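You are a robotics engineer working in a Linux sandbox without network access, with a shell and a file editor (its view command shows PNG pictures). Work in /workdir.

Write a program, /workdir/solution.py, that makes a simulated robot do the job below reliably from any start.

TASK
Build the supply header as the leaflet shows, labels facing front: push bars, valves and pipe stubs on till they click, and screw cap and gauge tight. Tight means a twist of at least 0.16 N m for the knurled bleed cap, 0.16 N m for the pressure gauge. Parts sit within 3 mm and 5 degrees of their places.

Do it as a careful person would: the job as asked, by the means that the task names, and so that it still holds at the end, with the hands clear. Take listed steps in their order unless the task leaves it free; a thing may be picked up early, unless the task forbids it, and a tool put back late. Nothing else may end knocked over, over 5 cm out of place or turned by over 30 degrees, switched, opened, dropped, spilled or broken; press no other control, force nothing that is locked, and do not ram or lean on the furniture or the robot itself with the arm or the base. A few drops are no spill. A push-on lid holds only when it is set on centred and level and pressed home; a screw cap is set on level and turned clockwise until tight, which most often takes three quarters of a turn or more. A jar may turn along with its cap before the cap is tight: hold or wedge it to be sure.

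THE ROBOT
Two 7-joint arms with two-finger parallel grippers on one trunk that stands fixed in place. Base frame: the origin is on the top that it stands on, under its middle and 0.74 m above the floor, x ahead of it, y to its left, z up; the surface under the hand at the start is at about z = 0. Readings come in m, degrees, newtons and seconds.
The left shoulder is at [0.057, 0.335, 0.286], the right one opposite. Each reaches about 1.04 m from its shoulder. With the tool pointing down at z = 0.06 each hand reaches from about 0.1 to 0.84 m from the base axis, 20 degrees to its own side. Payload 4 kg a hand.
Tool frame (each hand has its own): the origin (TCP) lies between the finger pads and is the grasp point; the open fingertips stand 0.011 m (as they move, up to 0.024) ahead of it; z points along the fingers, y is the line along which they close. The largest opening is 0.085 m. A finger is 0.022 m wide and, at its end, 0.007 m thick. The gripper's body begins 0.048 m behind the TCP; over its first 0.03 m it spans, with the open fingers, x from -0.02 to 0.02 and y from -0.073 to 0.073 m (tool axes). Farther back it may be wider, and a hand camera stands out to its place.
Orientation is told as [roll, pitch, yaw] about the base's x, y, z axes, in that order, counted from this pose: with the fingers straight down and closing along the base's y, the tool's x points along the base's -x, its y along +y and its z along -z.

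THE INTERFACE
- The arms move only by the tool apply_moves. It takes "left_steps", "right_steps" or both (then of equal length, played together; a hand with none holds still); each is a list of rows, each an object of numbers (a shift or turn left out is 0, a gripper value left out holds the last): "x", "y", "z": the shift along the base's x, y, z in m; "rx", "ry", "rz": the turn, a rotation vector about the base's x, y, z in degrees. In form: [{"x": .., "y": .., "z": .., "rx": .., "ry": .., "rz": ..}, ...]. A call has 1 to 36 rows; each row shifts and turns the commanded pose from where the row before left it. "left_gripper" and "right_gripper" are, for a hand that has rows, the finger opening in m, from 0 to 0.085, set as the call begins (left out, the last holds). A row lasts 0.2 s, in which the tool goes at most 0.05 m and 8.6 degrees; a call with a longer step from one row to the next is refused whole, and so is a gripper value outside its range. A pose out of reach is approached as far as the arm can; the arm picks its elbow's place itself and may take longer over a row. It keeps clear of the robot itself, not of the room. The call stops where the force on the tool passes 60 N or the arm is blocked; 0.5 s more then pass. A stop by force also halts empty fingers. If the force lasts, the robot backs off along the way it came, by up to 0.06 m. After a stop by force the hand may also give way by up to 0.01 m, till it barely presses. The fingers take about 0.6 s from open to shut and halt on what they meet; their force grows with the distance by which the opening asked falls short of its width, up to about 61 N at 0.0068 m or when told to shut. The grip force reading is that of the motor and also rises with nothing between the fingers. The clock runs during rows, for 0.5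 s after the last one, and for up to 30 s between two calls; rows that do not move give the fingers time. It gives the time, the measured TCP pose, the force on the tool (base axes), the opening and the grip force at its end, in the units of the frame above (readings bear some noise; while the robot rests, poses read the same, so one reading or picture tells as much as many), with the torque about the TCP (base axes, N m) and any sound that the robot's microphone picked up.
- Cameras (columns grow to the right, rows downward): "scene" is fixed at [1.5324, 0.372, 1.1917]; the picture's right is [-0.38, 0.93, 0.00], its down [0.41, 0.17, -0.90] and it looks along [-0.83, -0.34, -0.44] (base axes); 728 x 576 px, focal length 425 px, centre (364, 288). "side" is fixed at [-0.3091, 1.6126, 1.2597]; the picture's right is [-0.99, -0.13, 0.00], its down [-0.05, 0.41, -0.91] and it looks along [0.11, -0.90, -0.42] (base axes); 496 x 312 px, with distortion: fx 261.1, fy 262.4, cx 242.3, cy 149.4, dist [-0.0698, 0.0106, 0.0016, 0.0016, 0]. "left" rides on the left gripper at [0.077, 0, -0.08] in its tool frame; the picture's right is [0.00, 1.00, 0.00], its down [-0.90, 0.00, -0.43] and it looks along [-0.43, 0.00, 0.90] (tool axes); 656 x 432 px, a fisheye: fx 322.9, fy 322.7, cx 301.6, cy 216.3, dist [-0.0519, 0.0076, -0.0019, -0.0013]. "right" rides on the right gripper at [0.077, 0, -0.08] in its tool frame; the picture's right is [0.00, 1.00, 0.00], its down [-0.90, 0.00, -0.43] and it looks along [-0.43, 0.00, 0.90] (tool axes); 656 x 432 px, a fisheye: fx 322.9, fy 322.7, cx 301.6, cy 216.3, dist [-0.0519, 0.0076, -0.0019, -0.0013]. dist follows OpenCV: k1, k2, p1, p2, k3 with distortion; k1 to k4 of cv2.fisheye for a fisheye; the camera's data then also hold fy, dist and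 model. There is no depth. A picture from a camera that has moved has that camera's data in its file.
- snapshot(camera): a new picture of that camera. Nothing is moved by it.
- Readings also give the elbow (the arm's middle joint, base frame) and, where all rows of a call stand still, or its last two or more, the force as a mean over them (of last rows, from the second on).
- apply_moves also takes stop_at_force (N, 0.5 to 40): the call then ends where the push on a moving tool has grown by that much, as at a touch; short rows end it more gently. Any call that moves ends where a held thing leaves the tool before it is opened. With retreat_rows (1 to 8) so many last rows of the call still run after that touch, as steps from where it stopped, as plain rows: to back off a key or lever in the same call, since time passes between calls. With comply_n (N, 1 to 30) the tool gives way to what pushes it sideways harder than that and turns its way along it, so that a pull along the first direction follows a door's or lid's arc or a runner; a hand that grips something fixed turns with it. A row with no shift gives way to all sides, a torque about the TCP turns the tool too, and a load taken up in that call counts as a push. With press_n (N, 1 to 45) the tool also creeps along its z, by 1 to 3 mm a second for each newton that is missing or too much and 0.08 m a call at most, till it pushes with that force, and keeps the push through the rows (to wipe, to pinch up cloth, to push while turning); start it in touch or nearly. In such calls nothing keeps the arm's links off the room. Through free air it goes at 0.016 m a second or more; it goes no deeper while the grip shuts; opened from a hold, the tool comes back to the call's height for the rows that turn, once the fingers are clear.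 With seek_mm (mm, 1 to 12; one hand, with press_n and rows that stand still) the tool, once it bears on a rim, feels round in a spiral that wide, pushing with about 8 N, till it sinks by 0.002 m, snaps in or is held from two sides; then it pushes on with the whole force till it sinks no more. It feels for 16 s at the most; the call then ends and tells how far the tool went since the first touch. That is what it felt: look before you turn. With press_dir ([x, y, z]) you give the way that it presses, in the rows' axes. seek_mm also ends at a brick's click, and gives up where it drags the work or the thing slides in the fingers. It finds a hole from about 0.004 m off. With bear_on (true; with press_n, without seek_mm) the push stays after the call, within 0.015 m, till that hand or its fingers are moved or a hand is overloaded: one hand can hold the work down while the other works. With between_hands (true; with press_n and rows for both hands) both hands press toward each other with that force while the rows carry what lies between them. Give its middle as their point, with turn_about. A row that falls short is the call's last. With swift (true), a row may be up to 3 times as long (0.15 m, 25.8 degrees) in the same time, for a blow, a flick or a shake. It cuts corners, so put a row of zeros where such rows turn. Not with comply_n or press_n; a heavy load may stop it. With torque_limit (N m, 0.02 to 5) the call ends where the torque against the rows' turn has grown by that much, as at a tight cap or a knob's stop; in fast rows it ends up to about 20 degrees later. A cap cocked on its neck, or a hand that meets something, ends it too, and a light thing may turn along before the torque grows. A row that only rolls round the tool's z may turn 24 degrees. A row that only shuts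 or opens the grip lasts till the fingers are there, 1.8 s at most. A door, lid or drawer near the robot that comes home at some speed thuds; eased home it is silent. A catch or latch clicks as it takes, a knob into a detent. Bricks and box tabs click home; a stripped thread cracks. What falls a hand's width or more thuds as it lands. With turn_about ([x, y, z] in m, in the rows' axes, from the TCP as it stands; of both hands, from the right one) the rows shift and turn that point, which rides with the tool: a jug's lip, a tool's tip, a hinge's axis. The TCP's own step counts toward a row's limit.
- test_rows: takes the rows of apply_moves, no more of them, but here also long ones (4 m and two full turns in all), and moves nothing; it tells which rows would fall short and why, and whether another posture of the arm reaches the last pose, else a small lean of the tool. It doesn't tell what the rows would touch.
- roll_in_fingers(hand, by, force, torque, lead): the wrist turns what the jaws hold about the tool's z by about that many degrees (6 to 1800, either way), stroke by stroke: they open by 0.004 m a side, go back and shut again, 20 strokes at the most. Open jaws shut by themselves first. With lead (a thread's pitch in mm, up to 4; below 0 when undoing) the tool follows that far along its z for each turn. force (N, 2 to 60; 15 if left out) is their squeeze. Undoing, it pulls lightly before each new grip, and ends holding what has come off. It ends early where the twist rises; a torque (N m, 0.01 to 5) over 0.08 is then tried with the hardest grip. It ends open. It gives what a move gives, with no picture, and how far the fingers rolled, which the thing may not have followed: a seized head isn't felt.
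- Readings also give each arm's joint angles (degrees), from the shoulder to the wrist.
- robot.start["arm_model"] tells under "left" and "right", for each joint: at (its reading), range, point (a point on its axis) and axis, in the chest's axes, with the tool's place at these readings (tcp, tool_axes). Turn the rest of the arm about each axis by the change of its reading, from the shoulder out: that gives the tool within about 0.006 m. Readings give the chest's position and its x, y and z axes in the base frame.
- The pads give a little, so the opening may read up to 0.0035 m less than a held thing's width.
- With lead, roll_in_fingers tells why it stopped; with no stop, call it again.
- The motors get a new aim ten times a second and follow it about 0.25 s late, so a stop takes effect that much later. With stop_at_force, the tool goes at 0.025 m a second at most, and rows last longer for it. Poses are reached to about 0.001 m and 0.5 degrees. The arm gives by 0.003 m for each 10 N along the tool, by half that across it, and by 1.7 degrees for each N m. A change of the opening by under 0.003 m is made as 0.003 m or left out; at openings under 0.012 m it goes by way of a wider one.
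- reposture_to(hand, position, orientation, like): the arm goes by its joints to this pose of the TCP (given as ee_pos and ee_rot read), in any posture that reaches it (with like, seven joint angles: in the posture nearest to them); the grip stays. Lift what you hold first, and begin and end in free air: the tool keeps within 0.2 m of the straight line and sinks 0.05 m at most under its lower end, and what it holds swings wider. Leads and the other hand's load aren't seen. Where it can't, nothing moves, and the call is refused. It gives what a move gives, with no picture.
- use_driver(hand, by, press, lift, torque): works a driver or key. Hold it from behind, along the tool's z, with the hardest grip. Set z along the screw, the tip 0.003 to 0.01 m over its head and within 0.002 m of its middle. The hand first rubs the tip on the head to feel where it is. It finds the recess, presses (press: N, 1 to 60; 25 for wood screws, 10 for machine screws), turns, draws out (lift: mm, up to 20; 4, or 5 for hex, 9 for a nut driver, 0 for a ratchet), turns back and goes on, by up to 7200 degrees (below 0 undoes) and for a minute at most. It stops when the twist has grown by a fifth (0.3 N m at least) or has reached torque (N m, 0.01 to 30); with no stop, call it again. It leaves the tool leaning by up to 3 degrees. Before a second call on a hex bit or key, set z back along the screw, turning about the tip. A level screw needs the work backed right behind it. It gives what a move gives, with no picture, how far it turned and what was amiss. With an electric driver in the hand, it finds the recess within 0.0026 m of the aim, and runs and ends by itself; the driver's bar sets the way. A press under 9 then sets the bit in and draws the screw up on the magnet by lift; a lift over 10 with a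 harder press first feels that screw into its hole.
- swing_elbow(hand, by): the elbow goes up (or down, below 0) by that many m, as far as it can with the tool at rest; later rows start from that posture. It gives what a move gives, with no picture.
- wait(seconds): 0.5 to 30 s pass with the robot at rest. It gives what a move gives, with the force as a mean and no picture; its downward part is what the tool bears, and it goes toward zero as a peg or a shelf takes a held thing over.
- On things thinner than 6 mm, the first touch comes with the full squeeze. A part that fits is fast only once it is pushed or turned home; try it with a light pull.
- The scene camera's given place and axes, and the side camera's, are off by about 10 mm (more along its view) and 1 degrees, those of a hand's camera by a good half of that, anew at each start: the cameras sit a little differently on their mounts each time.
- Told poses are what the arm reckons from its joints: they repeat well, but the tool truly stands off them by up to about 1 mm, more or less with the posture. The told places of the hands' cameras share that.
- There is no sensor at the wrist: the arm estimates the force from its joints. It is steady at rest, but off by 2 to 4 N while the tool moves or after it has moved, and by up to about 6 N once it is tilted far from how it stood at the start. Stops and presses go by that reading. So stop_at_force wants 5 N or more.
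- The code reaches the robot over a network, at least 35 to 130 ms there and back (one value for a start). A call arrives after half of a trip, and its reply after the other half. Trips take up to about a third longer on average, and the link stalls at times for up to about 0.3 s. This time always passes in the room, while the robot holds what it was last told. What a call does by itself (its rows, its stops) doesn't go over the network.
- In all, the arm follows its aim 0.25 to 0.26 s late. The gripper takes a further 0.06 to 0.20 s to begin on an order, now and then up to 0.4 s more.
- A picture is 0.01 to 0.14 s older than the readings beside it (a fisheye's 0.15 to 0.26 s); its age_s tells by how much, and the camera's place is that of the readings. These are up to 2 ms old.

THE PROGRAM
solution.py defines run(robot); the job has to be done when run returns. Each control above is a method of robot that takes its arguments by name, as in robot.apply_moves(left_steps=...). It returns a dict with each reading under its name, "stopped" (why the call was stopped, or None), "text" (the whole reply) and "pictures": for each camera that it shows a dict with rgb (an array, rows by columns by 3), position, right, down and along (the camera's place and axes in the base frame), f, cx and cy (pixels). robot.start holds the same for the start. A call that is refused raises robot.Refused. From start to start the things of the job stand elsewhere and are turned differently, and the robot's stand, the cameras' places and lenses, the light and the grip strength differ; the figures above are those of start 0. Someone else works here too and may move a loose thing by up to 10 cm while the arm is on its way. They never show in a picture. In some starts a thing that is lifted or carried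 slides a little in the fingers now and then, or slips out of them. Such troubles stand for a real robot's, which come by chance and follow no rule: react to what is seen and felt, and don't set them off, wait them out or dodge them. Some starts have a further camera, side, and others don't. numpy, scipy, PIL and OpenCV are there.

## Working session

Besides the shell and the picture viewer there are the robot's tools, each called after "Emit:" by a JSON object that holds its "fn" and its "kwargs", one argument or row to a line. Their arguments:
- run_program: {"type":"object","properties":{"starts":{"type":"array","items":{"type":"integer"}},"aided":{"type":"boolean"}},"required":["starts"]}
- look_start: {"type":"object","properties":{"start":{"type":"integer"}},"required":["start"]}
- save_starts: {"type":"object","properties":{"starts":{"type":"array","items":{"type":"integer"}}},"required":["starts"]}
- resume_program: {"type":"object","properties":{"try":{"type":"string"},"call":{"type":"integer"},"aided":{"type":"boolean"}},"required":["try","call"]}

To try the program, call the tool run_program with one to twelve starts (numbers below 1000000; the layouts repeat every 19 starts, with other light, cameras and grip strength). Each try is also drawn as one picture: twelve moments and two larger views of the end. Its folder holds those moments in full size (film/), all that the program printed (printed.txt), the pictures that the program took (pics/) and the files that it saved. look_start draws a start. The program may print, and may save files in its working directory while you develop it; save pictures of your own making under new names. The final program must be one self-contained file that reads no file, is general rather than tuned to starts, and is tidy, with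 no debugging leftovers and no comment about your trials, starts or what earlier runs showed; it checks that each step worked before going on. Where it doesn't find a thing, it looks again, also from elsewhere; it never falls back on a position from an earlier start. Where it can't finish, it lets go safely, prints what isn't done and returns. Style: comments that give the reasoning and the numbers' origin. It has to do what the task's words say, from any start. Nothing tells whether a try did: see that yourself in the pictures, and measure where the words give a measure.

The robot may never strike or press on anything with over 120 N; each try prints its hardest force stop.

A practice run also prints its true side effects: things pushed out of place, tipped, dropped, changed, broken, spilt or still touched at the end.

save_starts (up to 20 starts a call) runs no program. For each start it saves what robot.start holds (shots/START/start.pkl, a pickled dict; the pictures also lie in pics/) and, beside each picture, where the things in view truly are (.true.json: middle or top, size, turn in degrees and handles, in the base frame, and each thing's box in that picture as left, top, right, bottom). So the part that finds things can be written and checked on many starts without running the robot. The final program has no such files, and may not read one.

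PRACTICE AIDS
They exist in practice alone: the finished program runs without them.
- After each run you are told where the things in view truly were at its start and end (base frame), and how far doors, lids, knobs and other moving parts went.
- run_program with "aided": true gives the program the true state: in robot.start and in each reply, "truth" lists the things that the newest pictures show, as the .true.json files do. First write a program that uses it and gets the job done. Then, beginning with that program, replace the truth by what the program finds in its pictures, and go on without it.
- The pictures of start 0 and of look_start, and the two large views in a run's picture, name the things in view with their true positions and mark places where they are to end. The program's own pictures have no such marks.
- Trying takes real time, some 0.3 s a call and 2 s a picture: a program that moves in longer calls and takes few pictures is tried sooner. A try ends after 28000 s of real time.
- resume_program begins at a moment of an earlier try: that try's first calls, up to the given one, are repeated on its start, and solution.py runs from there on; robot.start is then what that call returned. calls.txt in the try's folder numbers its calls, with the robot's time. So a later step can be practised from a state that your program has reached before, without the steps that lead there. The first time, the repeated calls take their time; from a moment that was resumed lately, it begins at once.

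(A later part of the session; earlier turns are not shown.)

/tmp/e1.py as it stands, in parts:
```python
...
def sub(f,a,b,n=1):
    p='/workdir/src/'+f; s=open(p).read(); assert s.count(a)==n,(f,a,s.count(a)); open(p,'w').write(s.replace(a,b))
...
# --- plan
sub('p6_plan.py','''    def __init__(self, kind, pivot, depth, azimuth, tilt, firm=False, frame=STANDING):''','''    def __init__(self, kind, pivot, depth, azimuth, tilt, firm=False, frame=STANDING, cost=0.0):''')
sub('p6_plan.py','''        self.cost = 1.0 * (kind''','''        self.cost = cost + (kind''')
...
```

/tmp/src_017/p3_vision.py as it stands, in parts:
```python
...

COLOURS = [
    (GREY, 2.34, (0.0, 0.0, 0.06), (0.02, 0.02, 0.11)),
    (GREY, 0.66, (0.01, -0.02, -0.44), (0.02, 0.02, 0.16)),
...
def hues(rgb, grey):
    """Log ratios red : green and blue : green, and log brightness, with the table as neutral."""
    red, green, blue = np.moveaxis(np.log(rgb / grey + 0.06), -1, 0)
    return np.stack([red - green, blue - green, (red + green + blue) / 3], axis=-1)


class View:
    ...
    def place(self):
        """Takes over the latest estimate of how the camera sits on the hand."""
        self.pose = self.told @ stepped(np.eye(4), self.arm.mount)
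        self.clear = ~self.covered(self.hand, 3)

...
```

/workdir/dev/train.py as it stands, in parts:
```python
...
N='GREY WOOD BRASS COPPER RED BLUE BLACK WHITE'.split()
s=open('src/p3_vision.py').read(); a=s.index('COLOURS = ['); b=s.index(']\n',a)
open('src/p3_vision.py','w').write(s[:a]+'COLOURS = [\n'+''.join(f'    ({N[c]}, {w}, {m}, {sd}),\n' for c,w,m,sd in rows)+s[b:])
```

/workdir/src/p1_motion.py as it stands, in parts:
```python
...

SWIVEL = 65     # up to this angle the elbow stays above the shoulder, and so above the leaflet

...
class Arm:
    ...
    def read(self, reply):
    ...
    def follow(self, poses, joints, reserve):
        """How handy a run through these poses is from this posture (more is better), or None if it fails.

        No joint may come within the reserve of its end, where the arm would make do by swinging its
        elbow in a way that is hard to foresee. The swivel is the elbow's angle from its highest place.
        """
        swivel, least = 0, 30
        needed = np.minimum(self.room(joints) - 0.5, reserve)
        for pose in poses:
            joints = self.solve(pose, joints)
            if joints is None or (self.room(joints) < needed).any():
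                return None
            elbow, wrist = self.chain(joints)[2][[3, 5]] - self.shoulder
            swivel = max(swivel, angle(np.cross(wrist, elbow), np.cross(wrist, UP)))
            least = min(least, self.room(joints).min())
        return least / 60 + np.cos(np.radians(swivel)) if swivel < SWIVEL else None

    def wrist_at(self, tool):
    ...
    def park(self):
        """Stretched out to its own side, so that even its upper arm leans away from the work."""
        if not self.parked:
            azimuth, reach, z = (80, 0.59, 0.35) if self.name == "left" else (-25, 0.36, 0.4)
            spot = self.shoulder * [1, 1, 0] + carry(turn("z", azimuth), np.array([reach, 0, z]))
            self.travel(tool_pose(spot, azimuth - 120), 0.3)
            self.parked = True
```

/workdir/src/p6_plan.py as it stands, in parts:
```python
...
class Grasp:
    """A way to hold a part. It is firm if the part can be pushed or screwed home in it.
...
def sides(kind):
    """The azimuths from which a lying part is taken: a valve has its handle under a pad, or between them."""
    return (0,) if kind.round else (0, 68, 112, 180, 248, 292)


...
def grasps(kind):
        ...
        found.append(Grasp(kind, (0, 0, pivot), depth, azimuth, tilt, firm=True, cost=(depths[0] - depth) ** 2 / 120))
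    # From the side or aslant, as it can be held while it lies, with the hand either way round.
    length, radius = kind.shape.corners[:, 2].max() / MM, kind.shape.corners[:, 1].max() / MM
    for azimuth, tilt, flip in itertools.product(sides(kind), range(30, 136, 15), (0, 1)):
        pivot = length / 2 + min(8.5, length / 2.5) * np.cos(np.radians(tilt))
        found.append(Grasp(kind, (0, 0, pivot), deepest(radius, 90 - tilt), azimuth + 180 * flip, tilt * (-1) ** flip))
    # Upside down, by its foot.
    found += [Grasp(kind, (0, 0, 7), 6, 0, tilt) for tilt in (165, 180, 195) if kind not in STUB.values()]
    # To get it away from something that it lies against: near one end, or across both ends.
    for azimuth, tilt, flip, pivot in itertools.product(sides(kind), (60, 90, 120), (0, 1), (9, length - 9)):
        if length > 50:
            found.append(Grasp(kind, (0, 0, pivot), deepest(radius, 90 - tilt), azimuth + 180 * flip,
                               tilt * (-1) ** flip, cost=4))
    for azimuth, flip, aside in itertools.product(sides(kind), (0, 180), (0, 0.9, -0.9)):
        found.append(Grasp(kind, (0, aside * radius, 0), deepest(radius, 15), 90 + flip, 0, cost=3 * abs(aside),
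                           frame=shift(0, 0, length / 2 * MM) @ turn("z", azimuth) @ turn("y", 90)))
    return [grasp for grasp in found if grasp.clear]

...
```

```bash
cd /workdir; cat src/p7_work.py; cat dev/build.py dev/common.py dev/tail.py dev/m_drop.py
```

```text
# ----------------------------------------------------------------------------------------------
# The work
# ----------------------------------------------------------------------------------------------

SCREWED = (CAP, GAUGE)
TIGHT = 0.35        # N m: twice what is asked, since the wrist's own estimate is off by up to 0.15
PITCH = 1.7         # mm: cap and gauge sink by 5 mm in their three turns


class Step:
    """One part of the header: it goes at this offset (mm) on the part of an earlier step, or on the board."""

    def __init__(self, kind, after, offset, entry):
        self.kind, self.after, self.offset = kind, after, shift(np.multiply(offset, MM))
        self.entry = entry * MM     # from the first overlap down to the seat
        self.part = None            # once it is fitted


def leaflet():
    """The steps in the leaflet's order."""
    bars = {hue: Step(BAR[hue], None, (x, 0, CLIP_FLOOR), 20) for hue, x in ROWS.items()}
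    steps = [*bars.values(), Step(GAUGE, bars[BLUE], (0, NIPPLE, 31.6), 10), Step(CAP, bars[RED], (0, NIPPLE, 31.6), 10)]
    for hue in ROWS:
        # The valve beside the nipple comes first, while there is still room on its other side.
        valves = [Step(VALVE[hue], bars[hue], (0, y, 31), 19) for y in SPIGOTS[::-1]]
        steps += valves + [Step(STUB[hue], valve, (0, 0, 34.6), 19.4) for valve in valves]
    return steps


class Fitter:
    """Carries out the moves, and checks each by what is seen, felt and heard."""

    def __init__(self, robot):
        self.robot, self.bench, self.steps = robot, Bench(robot), leaflet()
        self.move = None        # the move whose part is in the fingers
        self.held = None        # that part's pose in the tool's frame
        self.lifted = False

    def seat(self, step):
        return (step.after.part if step.after else self.bench.board).pose @ step.offset

    def due(self):
        """The steps that may come next: both bars, which are one step of the leaflet, or else the first one open."""
        steps = [step for step in self.steps if step.part is None]
        return [step for step in steps if step.after is None] or steps[:1]

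    def survey(self):
        self.bench.survey([(step.kind, self.seat(step)) for step in self.due()] if self.bench.board else [])

    # ---- carrying

    def go(self, arm, goal, then=(), grip=None):
        part = self.move.part if self.move else None
        load = [carry(self.held, part.shape.skin)] if part else []
        self.bench.use(arm)
        # The empty hand arrives with a reserve in its joints, which it may use up once it is laden.
        arm.travel(goal, safe_height(arm, arm.pose, goal, self.bench.relief(but=part), *load), then, grip,
                   reserves=(3, 0) if part else (5,))

    def check_grip(self, move):
        # The pads give by up to 3.5 mm, and a valve that is held by its side may roll its handle away.
        give = 13.5 if move.part.kind in VALVE.values() and not move.grasp.firm else 4.5
        if not -give * MM < move.arm.opening - move.grasp.width < 2 * MM:
            raise Trouble(f"the {move.part.kind.name} is not in the fingers as it should be")

    def descend(self, move, tool):
        if move.arm.touch(tool, 10)["stopped"]:
            raise Trouble(f"the fingers met something on the way down to the {move.part.kind.name}")

    def approach(self, move, opening):
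        """Goes above the part and gives the tool's pose at it, or None if it is so far off that the plan is void."""
        part, start = move.part, move.tools[0]
        self.go(move.arm, raised(start, HOVER), move.path, grip=opening)
        view = self.bench.look(move.arm)
        P(note(self, 'take', part))
        self.bench.confirm(view, part.middle, but=part)
        self.bench.locate(part, view)
        tool = part.pose @ inverse(move.origin) @ start
        return tool if close(start, tool, 4, 6) else None

    def take(self, move, tool):
        arm, part = move.arm, move.part
        self.descend(move, tool)
        arm.grip(0)
        P('  grip', fmt(tool, arm.pose), round(1e3 * (arm.opening - move.grasp.width), 1))
        self.check_grip(move)
        part.pose = squared(part.kind, part.pose)
        self.move, self.held, self.lifted, move.origin = move, inverse(arm.pose) @ part.pose, False, part.pose
        # Closing has centred the part between the pads.
        self.held[1, 3] = (inverse(tool) @ part.pose)[1, 3]

    def feel_out(self, view):
        """Finds in a picture whether the part has slid along the pads or swung between them."""
        arm, part = self.move.arm, self.move.part
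        part.pose = arm.pose @ self.held
        P(note(self, 'hand', part))
        P('  hand', inhand(self, view))
        seen, pads = Part(part.kind, part.pose), arm.pose @ shift(0, 0, 0.015)
        edges = fit(seen, self.bench.things(but=part), [view], (0.3, 0.3, 5, 0.3, 8, 1), (8, 4, 2, 2), pads)
        # Seen from one side only, less than this can't be told from the error of the fit.
        if edges > 0.5 and not close(pads, seen.pose @ inverse(part.pose) @ pads, 3, 5):
            P('  SLID')
            part.pose, self.held = seen.pose, inverse(arm.pose) @ seen.pose

    def tool_for(self, pose, planned):
        """The tool's pose that has the held part at this pose; where its turn is of no matter, as planned."""
        kind = self.move.part.kind
        if kind.round or (kind in VALVE.values() and not self.move.grasp.firm):
            pose = pose @ turn("z", heading((inverse(pose) @ planned @ self.held)[:3, 0]))
        return pose @ inverse(self.held)

    def bring(self, pose, planned, above):
        """Carries the part to so far above this pose, and gives the picture from there."""
        arm = self.move.arm
        self.lifted = True
        arm.rise(LIFT)
        tool = self.tool_for(pose, planned)
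        P(maydrop(self, raised(tool, above)))
        self.go(arm, raised(tool, above), [tool])
        view = self.bench.look(arm)
        self.check_grip(self.move)
        self.feel_out(view)
        return view

    def lower(self, tool, force):
        """Goes down to this pose or till it meets that force, and tells how far above the pose it ends.

        A move ends up to 1 mm and 0.5 degrees off. What that comes to at the part's foot is made good
        on the way, by shifting alone: small turns only trade one joint's stiction for another's.
        """
        arm, foot = self.move.arm, self.held[:3, 3]
        arm.touch(shift(carry(tool, foot) - carry(arm.pose, foot)) @ arm.pose, force)
        return arm.pose[2, 3] - tool[2, 3]

    def let_go(self):
        move, self.move = self.move, None
        move.arm.grip(move.grasp.opening)
        move.arm.rise(HOVER)

    def put_down(self, pose, planned):
        arm, part = self.move.arm, self.move.part
        self.bench.confirm(self.bring(pose, planned, 0.03), pose[:3, 3], but=part)
        tool = self.tool_for(pose, planned)
        arm.move([raised(tool, 0.012)], stride=0.015)
        if self.lower(raised(tool, -2 * MM), 7) > 0.012:
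            raise Trouble(f"the {part.kind.name} met something as it was put down")
        P('  down', fmt(tool, arm.pose), arm.force)
        part.pose, part.measured = tool @ self.held, False
        self.let_go()

    def tip_up(self):
        move = self.move
        offset = move.arm.pose @ inverse(move.tools[0])
        move.arm.move([offset @ tool for tool in move.tools[1:]])
        P('  tipped', move.arm.force, move.arm.opening, glance(self, move))
        move.part.pose, move.part.measured = moved_to(move.goal, carry(offset, move.goal[:3, 3])), False
        move.part.pose[2, 3] = move.goal[2, 3]
        self.let_go()

    def shove(self, move, tool):
        self.descend(move, tool)
        move.arm.touch(shift(tool[:3, 3] - move.tools[0][:3, 3]) @ move.tools[-1], 12)
        P('  shoved', fmt(tool, move.arm.pose), move.arm.force)
        # Back by a little, so as not to lift or tip the part on the way up.
        back = tool[:3, 3] - move.arm.pose[:3, 3]
        move.arm.move([shift(back * min(1, 4 * MM / (np.linalg.norm(back) + MM))) @ move.arm.pose])
        move.arm.rise(HOVER)
        self.survey()

    # ---- fitting

    def enter(self, step):
        """Lowers the part into its clips, onto its spigot or into its socket, as far as it goes freely."""
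        arm, part, planned = self.move.arm, self.move.part, self.move.tools[-1]
        self.bench.sight_header(self.bring(self.seat(step), planned, step.entry + 0.025), but=part)
        tool = self.tool_for(self.seat(step), planned)
        arm.move([raised(tool, step.entry + 0.013)], stride=0.01)
        self.lower(raised(tool, step.entry + 3 * MM), 7)
        P('  above', fmt(tool, arm.pose), offseat(self, step))
        arm.clicked = False
        self.lower(raised(tool, -MM), 7)
        P('  touch', fmt(tool, arm.pose), arm.force)
        # Stopped within 2.5 mm of the first overlap, it stands on a rim and has to feel its way in.
        if arm.pose[2, 3] - tool[2, 3] > step.entry - 2.5 * MM:
            arm.press(10, rows=4, seek_mm=3)
            P('  SEEK', fmt(tool, arm.pose), arm.force)
            self.check_grip(self.move)
            if arm.pose[2, 3] - tool[2, 3] > step.entry - 2.5 * MM:
                raise Trouble(f"the {part.kind.name} does not go in")
            arm.move([moved_to(tool, arm.pose[:3, 3])])
        self.check_grip(self.move)
        self.lifted = False

    def is_fast(self):
        """A light pull, well over the heaviest part's 4 N."""
        arm, pose = self.move.arm, self.move.arm.pose
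        fast = arm.touch(raised(pose, 0.012), 9)["stopped"]
        arm.touch(pose, 7)
        self.check_grip(self.move)
        return bool(fast)

    def click_home(self, step):
        move, arm = self.move, self.move.arm
        arm.clicked = False
        was_fast = on_seat(move.part, self.seat(step)) and self.is_fast()
        if not was_fast:
            self.enter(step)
        seated = self.tool_for(self.seat(step), arm.pose)
        # From 25 to 40 N on, by the grip's strength, the fingers slide down the part instead.
        for force in (32, 40):
            if not arm.clicked and arm.pose[2, 3] > seated[2, 3] - 4 * MM:
                arm.press(force)
                P('  press', force, arm.clicked, fmt(seated, arm.pose), arm.force)
        move.part.pose = self.seat(step)
        self.let_go()
        if not arm.clicked:
            arm = self.push_on_top(move.part)
        if not (arm.clicked or was_fast):
            raise Trouble(f"the {step.kind.name} did not click")

    def push_on_top(self, part):
        """With shut fingertips, which can't slide; on a bar they fit between the middle spigots."""
        top = part.pose[2, 3] + (26 * MM if part.kind in BAR.values() else part.shape.corners[:, 2].max())
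        relief, place = self.bench.relief(), [*part.pose[:2, 3], top]
        choices = []
        for yaw, pitch in itertools.product(range(0, 360, 30), (0, 15, -15, 30, -30)):
            # Of leaning fingertips, the lower edge (11 mm from their middle) comes onto the part's middle.
            tool = tool_pose(place, yaw, pitch) @ shift(11 * MM * np.sign(pitch), 0, -fingertip(0))
            choices.append((abs(pitch) / 5 + crowding(relief, carry(raised(tool, 5 * MM), hand_shape(0).skin)), tool))
        arm, tool = handiest(choices, self.bench)
        self.go(arm, raised(tool, 0.05), [tool], grip=0)
        arm.clicked = False
        arm.touch(raised(tool, -MM), 7)
        for force in (30, 45):
            if not arm.clicked:
                arm.press(force, rows=15)
                P('  TOP', force, arm.clicked, fmt(tool, arm.pose), arm.force)
        arm.rise(HOVER)
        return arm

    def roll(self, arm, degrees):
        """Screws on, stroke by stroke; tells how far, and whether that ended at the torque."""
        reply = arm.read(self.robot.roll_in_fingers(hand=arm.name, by=degrees, force=20, torque=TIGHT,
                                                    lead=PITCH * np.sign(degrees)))
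        P('  roll', round(1e3 * arm.pose[2, 3], 1), [line for line in reply["text"].split("\n") if line.startswith(("fingers", "strokes", "stopped", "heard"))])
        return float(reply["text"].split("fingers rolled:")[1].split()[0]), "torque asked for" in reply["text"]

    def screw_tight(self, step):
        arm, part = self.move.arm, self.move.part
        if on_seat(part, self.seat(step)) and self.is_fast():
            # An earlier attempt has left it cocked or loose, so it comes off first.
            for _ in range(2):
                self.roll(arm, -700)
                arm.grip(0)
        self.enter(step)
        arm.press(6, rows=4)
        # One call ends after some two and a half turns, and it takes about three.
        turned, tight = 0, False
        for _ in range(4):
            if not tight:
                degrees, tight = self.roll(arm, 1800)
                turned += degrees
        part.pose = self.seat(step)
        self.let_go()
        if not tight or turned < 600:
            raise Trouble(f"the {step.kind.name} " + ("jams on its thread" if tight else "does not get tight"))

    def look_over(self, part, valve):
        """A picture of the header from above this part, and from the front if a valve's handle is to be seen."""
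        arm = next(arm for arm in self.bench.arms if not arm.parked)
        if valve:
            place = np.r_[part.pose[:2, 3], max(part.corners[:, 2].max() + 0.05, 0.17)]
            arm, tool = handiest([((yaw / 45) ** 2 + abs(pitch) / 15 + 30 * up, tool_pose(place + up * UP, yaw, pitch))
                                  for yaw in range(-45, 46, 15) for pitch in (0, 12) for up in (0, 0.03)], self.bench)
            self.go(arm, tool, grip=0.06)
        view = self.bench.look(arm)
        P(note(self, 'inspect', part))
        return view

    def inspect(self, step, part):
        """Checks in a picture that the part is down on its seat, and turns its valve's handle to the front."""
        valve = part if step.kind in VALVE.values() else step.after.part if step.kind in STUB.values() else None
        for tries_left in (3, 2, 1, 0):
            view = self.look_over(part, valve)
            self.bench.sight_header(view, but=part)
            part.pose = self.seat(step)
            colours, height, _ = self.bench.measure(part, view)
            P('  inspect', round(colours, 2), round(height * 1e3, 1), offseat(self, step, part))
            # From above, a slim part's height is seen to about 5 mm only; the click or the turns tell the rest.
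            if colours < 0.3 or height > (3 if step.after is None else 8) * MM:
                raise Trouble(f"the {step.kind.name} is not down on its seat")
            yaw = self.bench.measure(valve, view)[2] if valve else 0
            P('  yaw', round(yaw, 1), errors([valve])) if valve else 0
            # Of the 5 degrees allowed, one goes to the measurement and, before its stub is on, one to that.
            if abs(yaw) < (2.2 if part is valve else 3.2):
                return
            if tries_left:
                self.turn_handle(valve, -yaw)
        print(f"A {valve.kind.name} stays turned by {yaw:.0f} degrees.")

    def turn_handle(self, valve, yaw):
        move = cheapest(turnings(valve, yaw, self.bench), self.bench)
        if move is None:
            raise Trouble(f"no hand gets at the {valve.kind.name} to turn it")
        arm, tool = move.arm, move.tools[0]
        self.go(arm, raised(tool, HOVER + 0.02), move.path, grip=move.grasp.opening)
        self.descend(move, tool)
        arm.grip(0)
        P('  TURN', describe(move), round(1e3 * (arm.opening - move.grasp.width), 1))
        arm.move([move.tools[-1] @ inverse(tool) @ arm.pose])
        arm.grip(move.grasp.opening)
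        arm.rise(HOVER + 0.02)

    def install(self, step):
        # The longest way has three moves before the fitting one, and each may have to be planned twice.
        for _ in range(8):
            move = choose_move(step.kind, self.seat(step), self.bench)
            P(step.kind.name, describe(move))
            tool = self.approach(move, move.grasp.opening if move.grasp else 0)
            if tool is None:
                continue
            if move.how == SHOVE:
                self.shove(move, tool)
                continue
            self.take(move, tool)
            if move.how == SET_DOWN:
                self.put_down(move.goal, move.tools[-1])
            elif move.how == TIP_UP:
                self.tip_up()
            else:
                (self.screw_tight if step.kind in SCREWED else self.click_home)(step)
                self.inspect(step, move.part)
                self.bench.loose.remove(move.part)
                self.bench.fitted.append(move.part)
                step.part = move.part
                return
        raise Trouble(f"the {step.kind.name} gets no nearer to its seat")

    # ---- trouble

    def put_aside(self):
        """A part that is still held goes back to where it came from, or else to some free place."""
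        move, bench = self.move, self.bench
        key = bench.arms.index(move.arm), grasps(move.part.kind).index(move.grasp)
        places = [place for place in resting_places(move.part, bench, bench.relief(but=move.part)) if key in place.tools]
        places = sorted(places, key=lambda place: place.costs[key])[:4]
        for pose, tool in [(move.origin, move.tools[0])] + [(place.pose, place.tools[key]) for place in places]:
            try:
                return self.put_down(pose, tool)
            except Trouble as trouble:
                P('  ASIDE', trouble)
                if not self.holding():
                    return
        # Not from a height, at least: down till it bears on whatever is there.
        for _ in range(3):
            if move.arm.touch(raised(move.arm.pose, -0.15), 7)["stopped"]:
                return

    def holding(self):
        if not (self.move and self.lifted):
            return False
        self.move.arm.read(self.robot.wait(seconds=0.5))
        return self.move.arm.opening > 5 * MM

    def recover(self):
        """Leaves both hands empty and clear."""
        if self.holding():
            self.put_aside()
        self.move = None
        for arm in self.bench.arms:
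            if arm.pose[2, 3] < 0.2:
                arm.grip(arm.opening + 12 * MM * (arm.opening > 5 * MM))
                arm.rows([{"z": 0.015}] * 5)

    def build(self):
        """Any trouble is met by a new look at everything; a step gets six attempts."""
        seen, attempts = False, 0
        while self.due():
            try:
                if not seen:
                    self.survey()
                    seen = True
                # The higher bar goes first: it stands, or it lies on the board or on the other, and so makes room.
                levels = {part.kind: round(part.middle[2] / 0.006) for part in self.bench.loose}
                self.install(max(self.due(), key=lambda step: levels.get(step.kind, 0)))
                attempts = 0
            except (Trouble, self.robot.Refused) as trouble:
                P('TROUBLE', trouble)
                seen, attempts = False, attempts + 1
                self.recover()
                if attempts == 6:
                    raise


def run(robot):
    fitter = Fitter(robot)
    try:
        fitter.build()
    except (Trouble, robot.Refused) as trouble:
        print(f"Stopped: {trouble}. Not fitted:", ", ".join(step.kind.name for step in fitter.steps if step.part is None))
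    for arm in fitter.bench.arms:
        try:
            arm.park()
        except Trouble as trouble:
            print(f"Not parked: {trouble}")
import sys,glob,re
parts=''.join(open(f).read() for f in sorted(glob.glob('/workdir/src/p[0-9]*.py')))
if sys.argv[1]=='final':
    s=''.join(l for l in parts.splitlines(True) if not re.match(r'\s*P\(',l))
else:
    s=parts+open('/workdir/dev/common.py').read()+('' if sys.argv[1]=='dev' else open('/workdir/dev/'+sys.argv[1]+'.py').read())+open('/workdir/dev/tail.py').read()
compile(s,'solution.py','exec'); open('/workdir/solution.py','w').write(s); print(len(s.splitlines()),'lines')

import pickle, time
LOG=open('log.txt','w'); T0=time.time(); NOW=[0.0]; TRUTH={}; REC=[]
def P(*a):
    if a[0] is not None: print('%6.1f'%NOW[0],*a,file=LOG,flush=True)
def brief(k):
    o=[]
    for n,v in k.items():
        if n.endswith('_steps'):
            s=np.array([[r.get(c,0) for c in('x','y','z','rx','ry','rz')] for r in v]).sum(0)
            o.append(f"{n[0]}x{len(v)}{np.round(s*[1e3,1e3,1e3,1,1,1],1).tolist()}")
        else: o.append(f"{n}={np.round(v,3).tolist() if not isinstance(v,(str,bool)) else v}")
    return ' '.join(o)
class Spy:
    "records calls; hides the truth from the program"
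    def __init__(s,r):
        s.r=r; s.Refused=r.Refused; s.start=dict(r.start); s.n=0; s.f=open('trace.txt','w'); s.last=r.start
        s.truth=s.start.pop('truth',None); REC.append(dict(start=s.start,truth=s.truth))
    def __getattr__(s,name):
        def call(**k):
            s.n+=1
            try: r=getattr(s.r,name)(**k)
            except s.Refused as e: print(s.n,name,brief(k),'REFUSED',e,file=s.f,flush=True); raise
            if 'truth' in r: s.truth=r.pop('truth')
            if s.n%40==0: pickle.dump(REC,open('rec.pkl','wb'))
            t=''
            if 'time' in r:
                NOW[0]=r['time']; s.last=r; h=k.get('hand') or ('left' if 'left_steps' in k else 'right' if 'right_steps' in k else None)
                if h: t=f"p{np.round(np.array(r[h+'_ee_pos'])*1e3,1).tolist()} r{r[h+'_ee_rot']} F{r.get(h+'_mean force',r[h+'_wrist_force'])} T{r[h+'_torque']} w{r[h+'_grip_width']}"
            keys=('left_','right_','time','chest')
            x=' | '.join(l for l in r['text'].split('\n') if not l.startswith(keys)) if name!='snapshot' else ''
            print(s.n,'%.1f'%NOW[0],name,brief(k),'->',t,x[:420],file=s.f,flush=True)
            if name=='snapshot':
                c=k['camera']; REC.append(dict(n=s.n,hand=c,pic={a:b for a,b in r['pictures'][c].items() if a!='rgb'},reply={a:b for a,b in s.last.items() if a not in('pictures','text')},truth=s.truth))
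            return r
        return call
def kindof(n):
    c=RED if ('red' in n or 'hot' in n) else BLUE
    return BAR[c] if 'bar' in n else VALVE[c] if 'valve' in n else STUB[c] if 'stub' in n else CAP if 'cap' in n else GAUGE
def fmt(a,b):
    d=between(a,b); return '(%.1f %.1f %.1f|%.1f %.1f %.1f)'%(*(d[:3]*1e3),*np.degrees(d[3:]))
def truthof(part,pose=None):
    m=carry(part.pose if pose is None else pose,part.shape.middle); c=[t for t in (SPY.truth or []) if kindof(t['name']) is part.kind]
    return min(c,key=lambda t:np.linalg.norm(m-t['centre'])) if c else None
def err1(part,pose):
    t=truthof(part,pose)
    if t is None: return '?'
    e=(np.array(t['centre'])-carry(pose,part.shape.middle))*1e3; dy=0 if part.kind.round or t['tilt']>5 else wrapped(t['yaw']+90-heading(pose[:3,0]))
    return 'true(%.1f %.1f %.1f|yaw %.1f tilt %d/%.0f)'%(*e,dy,t['tilt'],angle(pose[:3,2],UP))
def errors(parts):
    if len(parts)==1: return err1(parts[0],parts[0].pose)
    return [(p.kind.name,p.middle.round(3).tolist()) for p in parts if p.kind is not RACK and p.pose[2,2]<.9]
def offseat(F,step,part=None):
    if part is not None: return err1(part,F.seat(step))
    return err1(F.move.part,F.move.arm.pose@F.held)
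def inhand(F,view):
    arm,part=F.move.arm,F.move.part; pads=arm.pose@shift(0,0,.015); o=Part(part.kind,part.pose); others=F.bench.things(but=part)
    c=agreement(part,others,[view]); e=fit(o,others,[view],(.3,.3,5,.3,8,1),(8,4,2,2),pads)
    return 'col %.2f loose %.2f '%(c,e)+fmt(inverse(pads)@part.pose@shift(part.shape.middle),inverse(pads)@o.pose@shift(part.shape.middle))+' '+err1(part,part.pose)
def glance(F,m):
    F.bench.look(m.arm); m.part.pose=m.arm.pose@F.held; return err1(m.part,m.part.pose)
def note(F,tag,part):
    B=F.bench; T=B.things()
    REC[-1].update(tag=tag,things=[(t.kind.name,t.pose.copy()) for t in T],index=T.index(part),nfitted=len(B.fitted),held=None if F.held is None else F.held.copy(),mount={a.name:a.mount for a in B.arms},grey={a.name:a.grey for a in B.arms})
def describe(m):
    a,b=m.tools[0],m.tools[-1]
    if m.how in(SHOVE,TURN): return f"{m.arm.name} cost {m.cost:.1f} {'SHOVE' if m.how==SHOVE else 'TURN'} from {m.part.middle.round(3).tolist()} lean {angle(a[:3,2],-UP):.0f} yaw {yaw_and_lean(a)[0]:.0f} at {(a[:3,3]*1e3).round()} by {((b-a)[:3,3]*1e3).round()}"
    return f"{m.arm.name} cost {m.cost:.1f} from {m.part.middle.round(3).tolist()} lean {angle(a[:3,2],-UP):.0f}/{angle(b[:3,2],-UP):.0f} yaw {yaw_and_lean(a)[0]:.0f}/{yaw_and_lean(b)[0]:.0f} w {m.grasp.width*1e3:.0f} tip {carry(m.grasp.pose,np.array([0,0,.024]))[2]*1e3:.0f} "+('seat' if m.how==FIT else f"{'TIP' if m.how==TIP_UP else 'to'} {m.goal[:3,3].round(2).tolist()} up {m.goal[2,2]:.0f}")
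def maydrop(F,goal): pass

_run=run
def run(robot):
    global SPY
    SPY=Spy(robot)
    try: _run(SPY)
    finally:
        pickle.dump(REC,open('rec.pkl','wb')); P('real',round(time.time()-T0))

# ---- practice only: fault injection
RNG=None; DROPPED=set()
def maydrop(F,goal):
    m=F.move; key=sum(s.part is not None for s in F.steps)
    if key in DROPPED or m.how!=FIT: return
    DROPPED.add(key)
    if RNG.random()>(.25 if m.part.kind in BAR.values() else .5 if m.part.kind in SCREWED else .33): return
    arm=m.arm; h=safe_height(arm,arm.pose,goal,F.bench.relief(but=m.part),carry(F.held,m.part.shape.skin))
    a,b=arm.aloft(arm.pose,h),arm.aloft(goal,h)
    for lw in(False,True):
        path=[a]+arm.arc(a,b,lw)
        if arm.follow(path,arm.joints,3): break
    else: return
    rows=arm.rows_through(path,.045); k=int(RNG.random()*len(rows))
    if k>34: arm.rows(rows[:k-34]); rows=rows[k-34:]; k=34
    if k: arm.rows(rows[:k])
    arm.rows((rows[k:k+2]+[{}])[:2],grip=m.grasp.opening); p=arm.pose[:3,3].round(3)
    arm.grip(0); raise Trouble(f'INJECTED DROP of {m.part.kind.name} at {p}')
_inspect=Fitter.inspect
def inspect(F,step,part):
    valve=part if step.kind in VALVE.values() else step.after.part if step.kind in STUB.values() else None
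    key=('i',id(step))
    if key not in DROPPED:
        DROPPED.add(key); r=RNG.random()
        if valve and r<.2: P('INJECTED TURN'); F.turn_handle(valve,RNG.choice([-7,7]))
        elif r>(.88 if step.kind in SCREWED else .96): raise Trouble('INJECTED DOUBT')
    return _inspect(F,step,part)
Fitter.inspect=inspect
_press=Arm.press
def press(arm,force,**k):
    if force==32 and RNG.random()<.06: arm.skip=True; P('INJECTED NO PRESS')
    if force in(32,40) and getattr(arm,'skip',0):
        arm.skip=force==32; return
    return _press(arm,force,**k)
Arm.press=press
_build=Fitter.build
def build(F):
    global RNG
    RNG=np.random.default_rng(int(F.robot.start['pictures']['left']['rgb'].sum()))
    while F.due():
        try: _build(F)
        except Trouble as t:
            s=F.due()[0]; P('GIVEN UP',s.kind.name,t); print('given up',s.kind.name,t)
            if s.after is None or NOW[0]>2600: raise
            F.steps=[x for x in F.steps if x is not s and x.after is not s]
Fitter.build=build
_survey=Bench.survey
def survey(B,seats):
    if NOW[0]>2900: raise KeyError('time')
    _survey(B,seats)
    T=B.things(); REC[-1].update(tag='survey',things=[(t.kind.name,t.pose.copy()) for t in T],index=0,nfitted=len(B.fitted),held=None,mount={a.name:a.mount for a in B.arms},grey={a.name:a.grey for a in B.arms},seats=[(k.name,s) for k,s in seats])
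    P('  lying',[(t['name'],t['centre'],t['tilt']) for t in SPY.truth or [] if t['tilt']>5], 'due',sum(len(g) for g in GROUPS)-len(B.fitted))
Bench.survey=survey
```

```bash
cd /workdir; cat /tmp/e1.py | head -20; cat /tmp/c2.py; cat dev/lib.py | sed -n 1,124p; cat dev/mock.py
```

```text
import re
def sub(f,a,b,n=1):
    p='/workdir/src/'+f; s=open(p).read(); assert s.count(a)==n,(f,a,s.count(a)); open(p,'w').write(s.replace(a,b))
# --- motion
sub('p1_motion.py','''        self.move([raised(self.pose, height)], stride=0.015)
''','''        self.move([raised(self.pose, height)], stride=0.015, exact=False)
''')
sub('p1_motion.py','''    def travel(self, goal, height, then=(), grip=None):
        """Up to a safe height, across and down to the goal, in a posture that suits what follows."""
        start, landing = self.aloft(self.pose, height), [self.aloft(goal, height), goal]
        for long_way in (False, True):
            path = [start] + self.arc(start, landing[0], long_way) + [goal]
            if self.follow(path + list(then), self.joints, 3) and self.can(path + list(then)):
''','''    def travel(self, goal, height, then=(), grip=None, reserves=(3,)):
        """Up to a safe height, across and down to the goal, in a posture that suits what follows."""
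        start, landing = self.aloft(self.pose, height), [self.aloft(goal, height), goal]
        for reserve, long_way in itertools.product(reserves, (False, True)):
            path = [start] + self.arc(start, landing[0], long_way) + [goal]
            if self.follow(path + list(then), self.joints, reserve) and self.can(path + list(then)):
''')
exec(open('/workdir/dev/lib.py').read())
src=open('/workdir/dev/common.py').read(); exec(src[src.index('def describe'):src.index('def maydrop')])
def P(*a):
    if str(a[0]).strip()=='ends': print(a[1:],end='')
for st,t in ((167,1000),(142,500)):
    B,V,seats,e=surveyat('017',st,t); y=B.board.middle[1]
    known=[p for p in B.things() if p.kind is not CAP]; B.loose=[p for p in B.loose if p.kind is not CAP]
    c=Cloud(V,(0.0,y-.55,0),(0.56,y+.55,0.08),0.0035); q=search(c,V,[CAP],known,True); print('\n',st,q[0].middle.round(3),q[0].pose[2,2].round(2))
    B.loose+=q; B.clutter=carve(V,B.things())
    for i in range(4):
        try: m=choose_move(CAP,seats[0][1],B)
        except Trouble as x: print(x); break
        print('   ',describe(m))
        if m.how in(FIT,SHOVE): break
        m.part.pose=m.goal
    heightmap(B.relief(),y,f'/tmp/h{st}.png')
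import sys,pickle,time,glob,json
sys.path.insert(0,'/workdir/dev')
import cam as oldcam
for f in sorted(glob.glob('/workdir/src/p[0-9]*.py')): exec(compile(open(f).read(),f,'exec'))
exec(open('/workdir/dev/dims.py').read())
class FakeArm:
    def __init__(s,name,mount): s.name=name; s.mount=np.array(mount,float); s.grey=None; s.pose=np.eye(4); s.opening=.085
def save(n,im): cv2.imwrite(n,np.clip(im,0,255).astype(np.uint8)[...,::-1])
def cropv(v,P,size,n=330):
    d=np.asarray(P)-v.pose[:3,3]; d/=np.linalg.norm(d); ex=np.cross(d,[0,0,1.]); ex/=np.linalg.norm(ex); ey=np.cross(d,ex)
    a,b=np.meshgrid(*[((np.arange(n)+.5)/n-.5)*size]*2)
    uv=v.pixels(P+a[...,None]*ex+b[...,None]*ey).astype(np.float32)
    im=np.clip(cv2.remap(v.image,uv[...,0],uv[...,1],cv2.INTER_CUBIC),0,255).astype(np.uint8)
    eye=v.pose[:3,3]
    def to(Q):
        r=Q-eye; r=r*(np.linalg.norm(P-eye)/(r@d))[:,None]+eye-P
        return (np.c_[r@ex,r@ey]/size+.5)*n-.5
    return im,to
def dots(im,uv,c):
    for p in uv: cv2.circle(im,tuple(int(x) for x in np.round(p*16)),12,c,-1,cv2.LINE_AA,4)
def allrays(v,step=1):
    H,W=v.image.shape[:2]; uv=np.stack(np.meshgrid(np.arange(0,W,step),np.arange(0,H,step)),-1).astype(float)
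    a=(uv-v.centre)/v.focal; d=np.linalg.norm(a,axis=-1)+1e-9; t=d.copy()
    for i in range(12): t=d/np.polyval(v.lens,np.minimum(t,1.2)**2)
    return uv,np.concatenate([a*(np.sin(t)/d)[...,None],np.cos(t)[...,None]],-1)@v.pose[:3,:3].T
PAL=[(128,128,128),(225,190,140),(200,170,0),(255,110,0),(230,0,40),(0,60,255),(0,0,0),(0,220,220)]
def scatter(D,name,n=2500):
    im=np.full((700,1500,3),255,np.uint8)
    def A(d): return np.c_[(d[:,0]+1.2)/3.2*740,690-(d[:,1]+2)/3.4*690]
    def B(d): return np.c_[760+(d[:,0]-d[:,1]+2)/4.8*740,690-(d[:,2]+2.6)/3.4*690]
    for t in np.arange(-2.5,3,.5):
        x=int((t+1.2)/3.2*740); y=int(690-(t+2)/3.4*690)
        if 0<=x<740: im[:,x]=225; cv2.putText(im,str(t),(x,695),0,.4,(0,0,0))
        if 0<=y<700: im[y,:740]=225; cv2.putText(im,str(t),(0,y),0,.4,(0,0,0))
        x=int(760+(t+2)/4.8*740); y=int(690-(t+2.6)/3.4*690)
        if 760<=x<1500: im[:,x]=225; cv2.putText(im,str(t),(x,695),0,.4,(0,0,0))
        if 0<=y<700: im[y,760:]=225; cv2.putText(im,str(t),(760,y),0,.4,(0,0,0))
    for k,d in D.items():
        d=d[np.random.permutation(len(d))[:n]]; dots(im,A(d),PAL[k]); dots(im,B(d),PAL[k])
    save(name,im)
def P(*a): pass
def loadsurvey(n,run='011'):
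    d=pickle.load(open(f'/workdir/runs/{run}_start{n}/log.pkl','rb')); arms={k:FakeArm(k,np.zeros(6)) for k in('left','right')}; V=[]
    for e in d['views']:
        a=arms[e['hand']]; a.pose=e['pose']; a.opening=e['opening']; V.append(View(e['pic'],a))
    return V,arms,d['start']['truth']
def kindof(n):
    c=RED if ('red' in n or 'hot' in n) else BLUE
    return BAR[c] if 'bar' in n else VALVE[c] if 'valve' in n else STUB[c] if 'stub' in n else CAP if 'cap' in n else GAUGE
def compare(parts,T):
    out=[]
    for t in T:
        k=kindof(t['name']); c=[p for p in parts if p.kind is k]
        if not c: out.append(k.name+' MISSING'); continue
        p=min(c,key=lambda p:np.linalg.norm(p.middle-t['centre'])); e=(p.middle-t['centre'])*1e3
        tilt=angle(p.pose[:3,2],UP); dy=0 if k.round or t['tilt']>5 else wrapped(heading(p.pose[:3,0])-90-t['yaw'])
        out.append((k.name,np.abs(e[:2]).max().round(1),round(dy,1),round(tilt-t['tilt'])))
    return out
def loadrec(folder):
    rec=pickle.load(open(folder+'/rec.pkl','rb'))
    class Rb: start=rec[0]['start']
    arms={k:Arm(Rb,k) for k in('right','left')}; V=[]
    files=sorted((f for f in glob.glob(folder+'/pics/*.png') if '/000_' not in f),key=lambda f:int(f.split('/')[-1].split('_')[0])); es=[e for e in rec[1:] if 'pic' in e]
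    for e,f in zip(es,files):
        a=arms[e['hand']]; a.read(e['reply']); assert e['hand'] in f
        v=View(dict(e['pic'],rgb=cv2.imread(f)[...,::-1]),a); v.n=e['n']; v.truth=e['truth']; V.append(v)
    return V,arms,rec[0]['truth'],rec
KINDS={k.name:k for k in [BOARD,RACK,CAP,GAUGE,*BAR.values(),*VALVE.values(),*STUB.values()]}
def loadany(f):
    V,arms,T,rec=loadrec(f) if int(f[5:8])>11 else (*loadsurvey(int(f[-3:])),0)
    d=pickle.load(open(f+'/found.pkl','rb'))
    for k,a in arms.items(): a.mount=d['mount'][k]; a.grey=d['grey'][k]
    for v in V: v.place()
    return V,arms,T,[Part(KINDS[n],p) for n,p in d['parts'] if n in KINDS]
def truerack(T):
    S=[t for t in T if 'stub' in t['name']]; return shift(*np.mean([t['centre'][:2] for t in S],0),0)@turn('z',S[0]['yaw']+90)
def trueparts(T,found):
    out=[p for p in found if p.kind is BOARD]
    for t in T:
        k=kindof(t['name'])
        if t['tilt']<5: out.append(Part(k,shift(*t['centre'][:2],0)@turn('z',t['yaw']+90)@k.rests[0]))
        else: out+=[p for p in found if p.kind is k and np.linalg.norm(p.middle-t['centre'])<.004]
    return out
def errors(*a): return ''
def loadbench(f):
    V,arms,T,found=loadany(f); rec=pickle.load(open(f+'/rec.pkl','rb'))
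    class Rb: start=rec[0]['start']
    B=Bench(Rb); B.board=found[0]; B.loose=found[1:]; B.clutter=pickle.load(open(f+'/found.pkl','rb'))['H']
    return B,V,T
def loadat(folder,tag=None,k=-1,rec=None):
    "bench as noted at a tagged snapshot"
    rec=rec or pickle.load(open(folder+'/rec.pkl','rb'))
    class Rb: start=rec[0]['start']
    files=sorted((f for f in glob.glob(folder+'/pics/*.png') if '/000_' not in f),key=lambda f:int(f.split('/')[-1].split('_')[0])); es=[e for e in rec[1:] if 'pic' in e]
    out=[]
    for e,f in zip(es,files):
        if 'tag' in e and (tag is None or e['tag']==tag): out.append((e,f))
    def make(e,f):
        B=Bench(Rb); T=[Part(KINDS[n],p) for n,p in e['things']]; B.board=T[0]; B.fitted=T[1:1+e['nfitted']]; B.loose=T[1+e['nfitted']:]
        for a in B.arms: a.mount=e['mount'][a.name]; a.grey=e['grey'][a.name]; a.read(e['reply'])
        a=B.arms[e['hand']=='left']; v=View(dict(e['pic'],rgb=cv2.imread(f)[...,::-1]),a); v.truth=e['truth']; v.n=e['n']; v.file=f
        return B,v,T[e['index']],e
    return (make(*x) for x in out) if k is None else make(*out[k])
def viewsof(folder,lo,hi,B):
    rec=pickle.load(open(folder+'/rec.pkl','rb')); V=[]
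    files=sorted((f for f in glob.glob(folder+'/pics/*.png') if '/000_' not in f),key=lambda f:int(f.split('/')[-1].split('_')[0])); es=[e for e in rec[1:] if 'pic' in e]
    for e,f in zip(es,files):
        if lo<=e['reply']['time']<=hi:
            a=B.arms[e['hand']=='left']; a.read(e['reply']); v=View(dict(e['pic'],rgb=cv2.imread(f)[...,::-1]),a); v.truth=e['truth']; v.n=e['n']; V.append(v)
    return V
def heightmap(R,y,name,marks=(),w=.42):
    H=R.maps[0]; i0,j0=np.int32((np.array([0,y-w])-R.CORNER)/R.CELL); i1,j1=np.int32((np.array([.62,y+w])-R.CORNER)/R.CELL)
    im=cv2.applyColorMap(np.uint8(np.clip(np.sqrt(H[i0:i1,j0:j1]/.28),0,1)*255),cv2.COLORMAP_JET)[::-1,::-1]; im=cv2.resize(im,None,fx=2,fy=2,interpolation=0)
    for p in marks: cv2.circle(im,(int((y+w-p[1])/.001),int((.62-p[0])/.001)),1,(255,255,255),-1)
    if name: cv2.imwrite(name,im)
    return im
def surveyat(run,st,t):
    "bench, views and seats of the first survey at or after t"
    f=f'runs/{run}_start{st}'; rec=pickle.load(open(f+'/rec.pkl','rb'))
    es=[e for e in rec[1:] if e.get('tag')=='survey']; k=next(i for i,e in enumerate(es) if e['reply']['time']>=t-3)
    B,v,p,e=loadat(f,'survey',k,rec); pics=[x for x in rec[1:] if 'pic' in x]; i=[j for j,x in enumerate(pics) if x is e][0]; j=i
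    while j>0 and 'tag' not in pics[j-1] and i-j<13: j-=1
    V=viewsof(f,pics[j]['reply']['time'],e['reply']['time'],B)
    return B,V,[(KINDS[n],s) for n,s in e['seats']],e
exec(open('/workdir/dev/lib.py').read())
import collections,traceback
class Mock:
    class Refused(Exception): pass
    def __init__(s,start):
        s.start=start; s.arms={k:Arm(s,k) for k in('left','right')}; s.n=collections.Counter(); s.t=0; s.width=.03; s.F=None; s.ev=[]
    def reply(s,text='',stopped=None):
        r=dict(text=text,stopped=stopped)
        for k,a in s.arms.items():
            r[k+'_ee_pos']=a.pose[:3,3].copy(); r[k+'_ee_rot']=Rotation.from_matrix((a.pose@HAND_DOWN)[:3,:3]).as_euler('xyz',degrees=True)
            r[k+'_joint angles']=np.degrees(a.joints); r[k+'_grip_width']=a.opening; r[k+'_wrist_force']=[0,0,0]
        return r
    def apply_moves(s,**k):
        h='left' if 'left_steps' in k else 'right'; a=s.arms[h]; text=''; rows=k[h+'_steps']; assert 0<len(rows)<=36
        for r in rows:
            v=np.array([r.get(c,0) for c in('x','y','z','rx','ry','rz')],float); assert np.linalg.norm(v[:3])<=.05 and np.linalg.norm(v[3:])<=8.6
            v[3:]=np.radians(v[3:]); p=stepped(a.pose,v); q=a.solve(p,a.joints); s.t+=.2
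            if q is None: text='out of reach'; break
            a.pose,a.joints=p,q
        if h+'_gripper' in k: g=k[h+'_gripper']; a.opening=g if g>0 or rows!=[{}] else s.width-.001
        if k.get('press_n',0)>20: text+='\nheard: snap'
        s.t+=.6; return s.reply(text)
    def test_rows(s,**k): return dict(text='')
    def wait(s,seconds): return s.reply()
    def reposture_to(s,hand,position,orientation,like):
        a=s.arms[hand]; a.pose=tool_pose(position,orientation[2]); a.joints=np.radians(like); s.ev.append('RP'+hand[0]+('!LOAD' if s.F.move else '')); return s.reply()
    def roll_in_fingers(s,hand,**k):
        a=s.arms[hand]; a.opening+=.01; return s.reply('fingers rolled: 1000.0\nstopped: torque asked for')
def P(*a):
    if a[0] and str(a[0]).startswith(('TROUBLE','  ASIDE','tour')): M.ev.append(' '.join(map(str,a)))
for n in('note','inhand','fmt','offseat','glance','maydrop'): globals()[n]=lambda *a:None
def describe(m):
    M.width=m.grasp.width if m.grasp else 0; M.ev.append(m.part.kind.name.split()[-1][0]+m.arm.name[0].upper()+'FSTUH'[m.how].replace('F','')); M.last=m
    if m.how==SHOVE: M.shove=m
rng=np.random.default_rng(0)
Bench.look=lambda B,arm:None
Bench.confirm=Bench.locate=lambda *a,**k:None
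Bench.sight_header=lambda *a,**k:None
Bench.measure=lambda B,p,v:(1,0,5*(rng.random()<.3))
Fitter.feel_out=lambda *a:None
_c=cheapest
def cheapest(moves,B):
    m=_c(moves,B)
    if m and m.how==TURN: M.width=m.grasp.width
    return m
def survey(B,seats):
    if B.board is None: B.board,B.loose,B.clutter=B0.board,B0.loose,B0.clutter
    B.tour(B.board.middle[1]) if 0 else [0]
    try: B.tour(B.board.middle[1])
    except AttributeError: pass
    m=getattr(M,'shove',None)
    if m: m.part.pose=shift((m.tools[-1]-m.tools[0])[:3,3])@m.part.pose; M.shove=None
Bench.survey=survey
for f in sys.argv[1:]:
    B0,V,T=loadbench(f); M=Mock(B0.robot.start); M.F=F=Fitter(M); t0=time.time()
    try:
        F.build()
        for a in F.bench.arms: a.park()
    except Trouble as e: M.ev.append('STOP '+str(e))
    print(f[-3:],round(B0.board.pose[1,3],2),'cpu',round(time.time()-t0),'sim',round(M.t),' '.join(M.ev),flush=True)
```

View /tmp/h167.png

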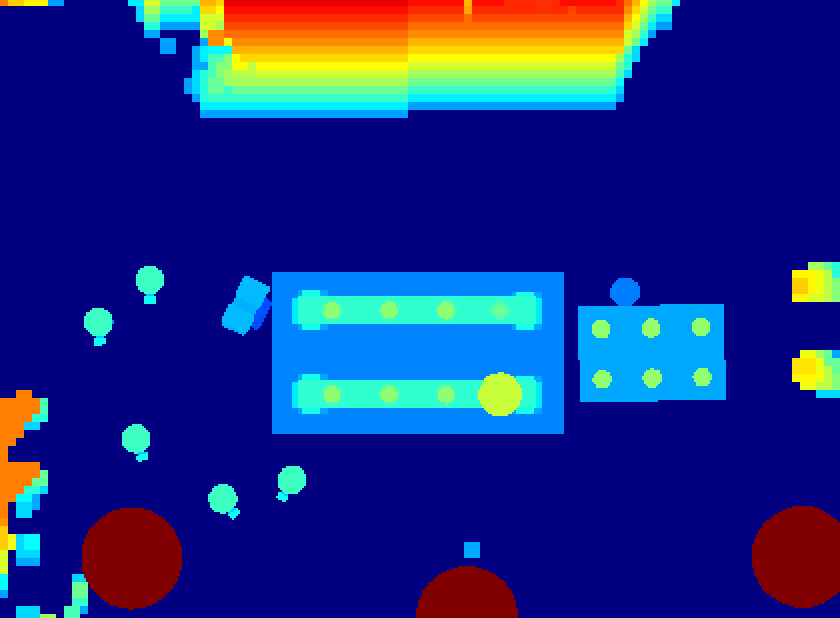

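```bash
cd /workdir; export OMP_NUM_THREADS=1 OPENBLAS_NUM_THREADS=1; cat > /tmp/e20.py <<'EOF'
exec(open('/tmp/e1.py').read().split('# --- motion')[0])
sub('p1_motion.py','''        return least / 60 + np.cos(np.radians(swivel)) if swivel < SWIVEL else None
''','''        return least / 60 + np.cos(np.radians(swivel)) if swivel < SWIVEL - (10 if reserve else 0) else None
''')
sub('p1_motion.py','''SWIVEL = 65     # up to this angle''','''SWIVEL = 75     # up to this angle''')
sub('p1_motion.py','''        elbow in a way that is hard to foresee. The swivel is the elbow's angle from its highest place.
''','''        elbow in a way that is hard to foresee. The swivel is the elbow's angle from its highest place;
        its reserve, if there is to be any, is 10 degrees.
''')
sub('p6_plan.py','''    # To get it away from something that it lies against: near one end, or across both ends.
''','''    # To get it away from something that it stands or lies against: off the pads' middle, near one end,
    # or across both ends.
    for aside, (pivot, tilt) in itertools.product((6, -6), ((length - 9, 0), (9, 180))):
        found.append(Grasp(kind, (aside, 0, pivot), 5, 0, tilt, cost=4))
''')
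EOF
python3 /tmp/e20.py; (time python3 /tmp/c2.py) > /tmp/o1.txt 2>&1 & (time python3 dev/mock.py runs/013_start123 runs/013_start114 runs/016_start133) > /tmp/o2.txt 2>&1; wait; cat /tmp/o1.txt /tmp/o2.txt
```

```text
(-1, np.float32(0.45))(-1, np.float32(0.9))(-1, np.float32(0.42))(-1, np.float32(0.88))(-1, np.float32(1.01))(-1, np.float32(0.7))(-1, np.float32(1.38))(-1, np.float32(1.41))
 167 [ 0.325 -0.158  0.009] -1.0
    right cost 36.7 from [0.325, -0.158, 0.009] lean 0/0 yaw 179/-165 w 28 tip 14 to [0.39, -0.23, 0.02] up -1
    right cost 25.0 from [0.39, -0.23, 0.009] lean 45/45 yaw -180/-90 w 28 tip 8 to [0.41, 0.02, 0.01] up 0
    left cost 13.5 from [0.41, 0.03, 0.014] lean 45/45 yaw 90/75 w 28 tip 10 to [0.43, 0.05, 0.0] up 1
    right cost 2.2 from [0.43, 0.05, 0.009] lean 0/0 yaw -135/-135 w 28 tip 2 seat
(-1, np.float32(0.01))(-1, np.float32(0.01))(-1, np.float32(0.01))(-1, np.float32(0.02))(-1, np.float32(0.02))(-1, np.float32(0.0))(-1, np.float32(-0.01))
 142 [0.333 0.235 0.009] 1.0
    left cost 7.4 from [0.333, 0.235, 0.009] lean 0/0 yaw 102/180 w 28 tip 2 seat

real	0m44.288s
user	0m42.291s
sys	0m1.293s
123 0.4 cpu 32 sim 594 bL bL gR cL vL vL vL sL vLU vLU vLU sL sL vLU vL vL vLS vLS RPl vL RPl sL sL sL
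114 0.3 cpu 34 sim 635 RPl bL bR gR cR vL RPl vL vL sL sL RPl sL vLU vLU vLU vL vLU vLU vL vLS vLS vL RPl sL vLU sL sL
133 0.3 cpu 29 sim 536 bL bR RPl gR cR vL vL vL sL sL sL vL vL vLS vLS RPl vL RPl sL sL vLU sL

real	1m39.177s
user	1m37.383s
sys	0m1.123s
```

```bash
cd /workdir; cat > /tmp/e21.py <<'EOF'
exec(open('/tmp/e1.py').read().split('# --- motion')[0])
sub('p3_vision.py','''COLOURS = [
''','''# How each material shows in the three features of hues(), as a mixture fitted to sample pixels of it:
# weight, mean and spread. Most have several entries, for their lit, shaded and shiny sides.
COLOURS = [
''')
sub('p1_motion.py','''        """Stretched out to its own side, so that even its upper arm leans away from the work."""
        if not self.parked:
''','''        """Stretched out to its own side, so that even its upper arm leans away from the work."""
        if not self.parked:
            # The work lies before the left shoulder, so that arm has to swing much farther aside.
''')
EOF
python3 /tmp/e21.py; python3 dev/build.py dev; python3 -c "
for s in range(170,194): print(s,s%19,end='; ')"
```

```text
2080 lines
170 18; 171 0; 172 1; 173 2; 174 3; 175 4; 176 5; 177 6; 178 7; 179 8; 180 9; 181 10; 182 11; 183 12; 184 13; 185 14; 186 15; 187 16; 188 17; 189 18; 190 0; 191 1; 192 2; 193 3; 
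```

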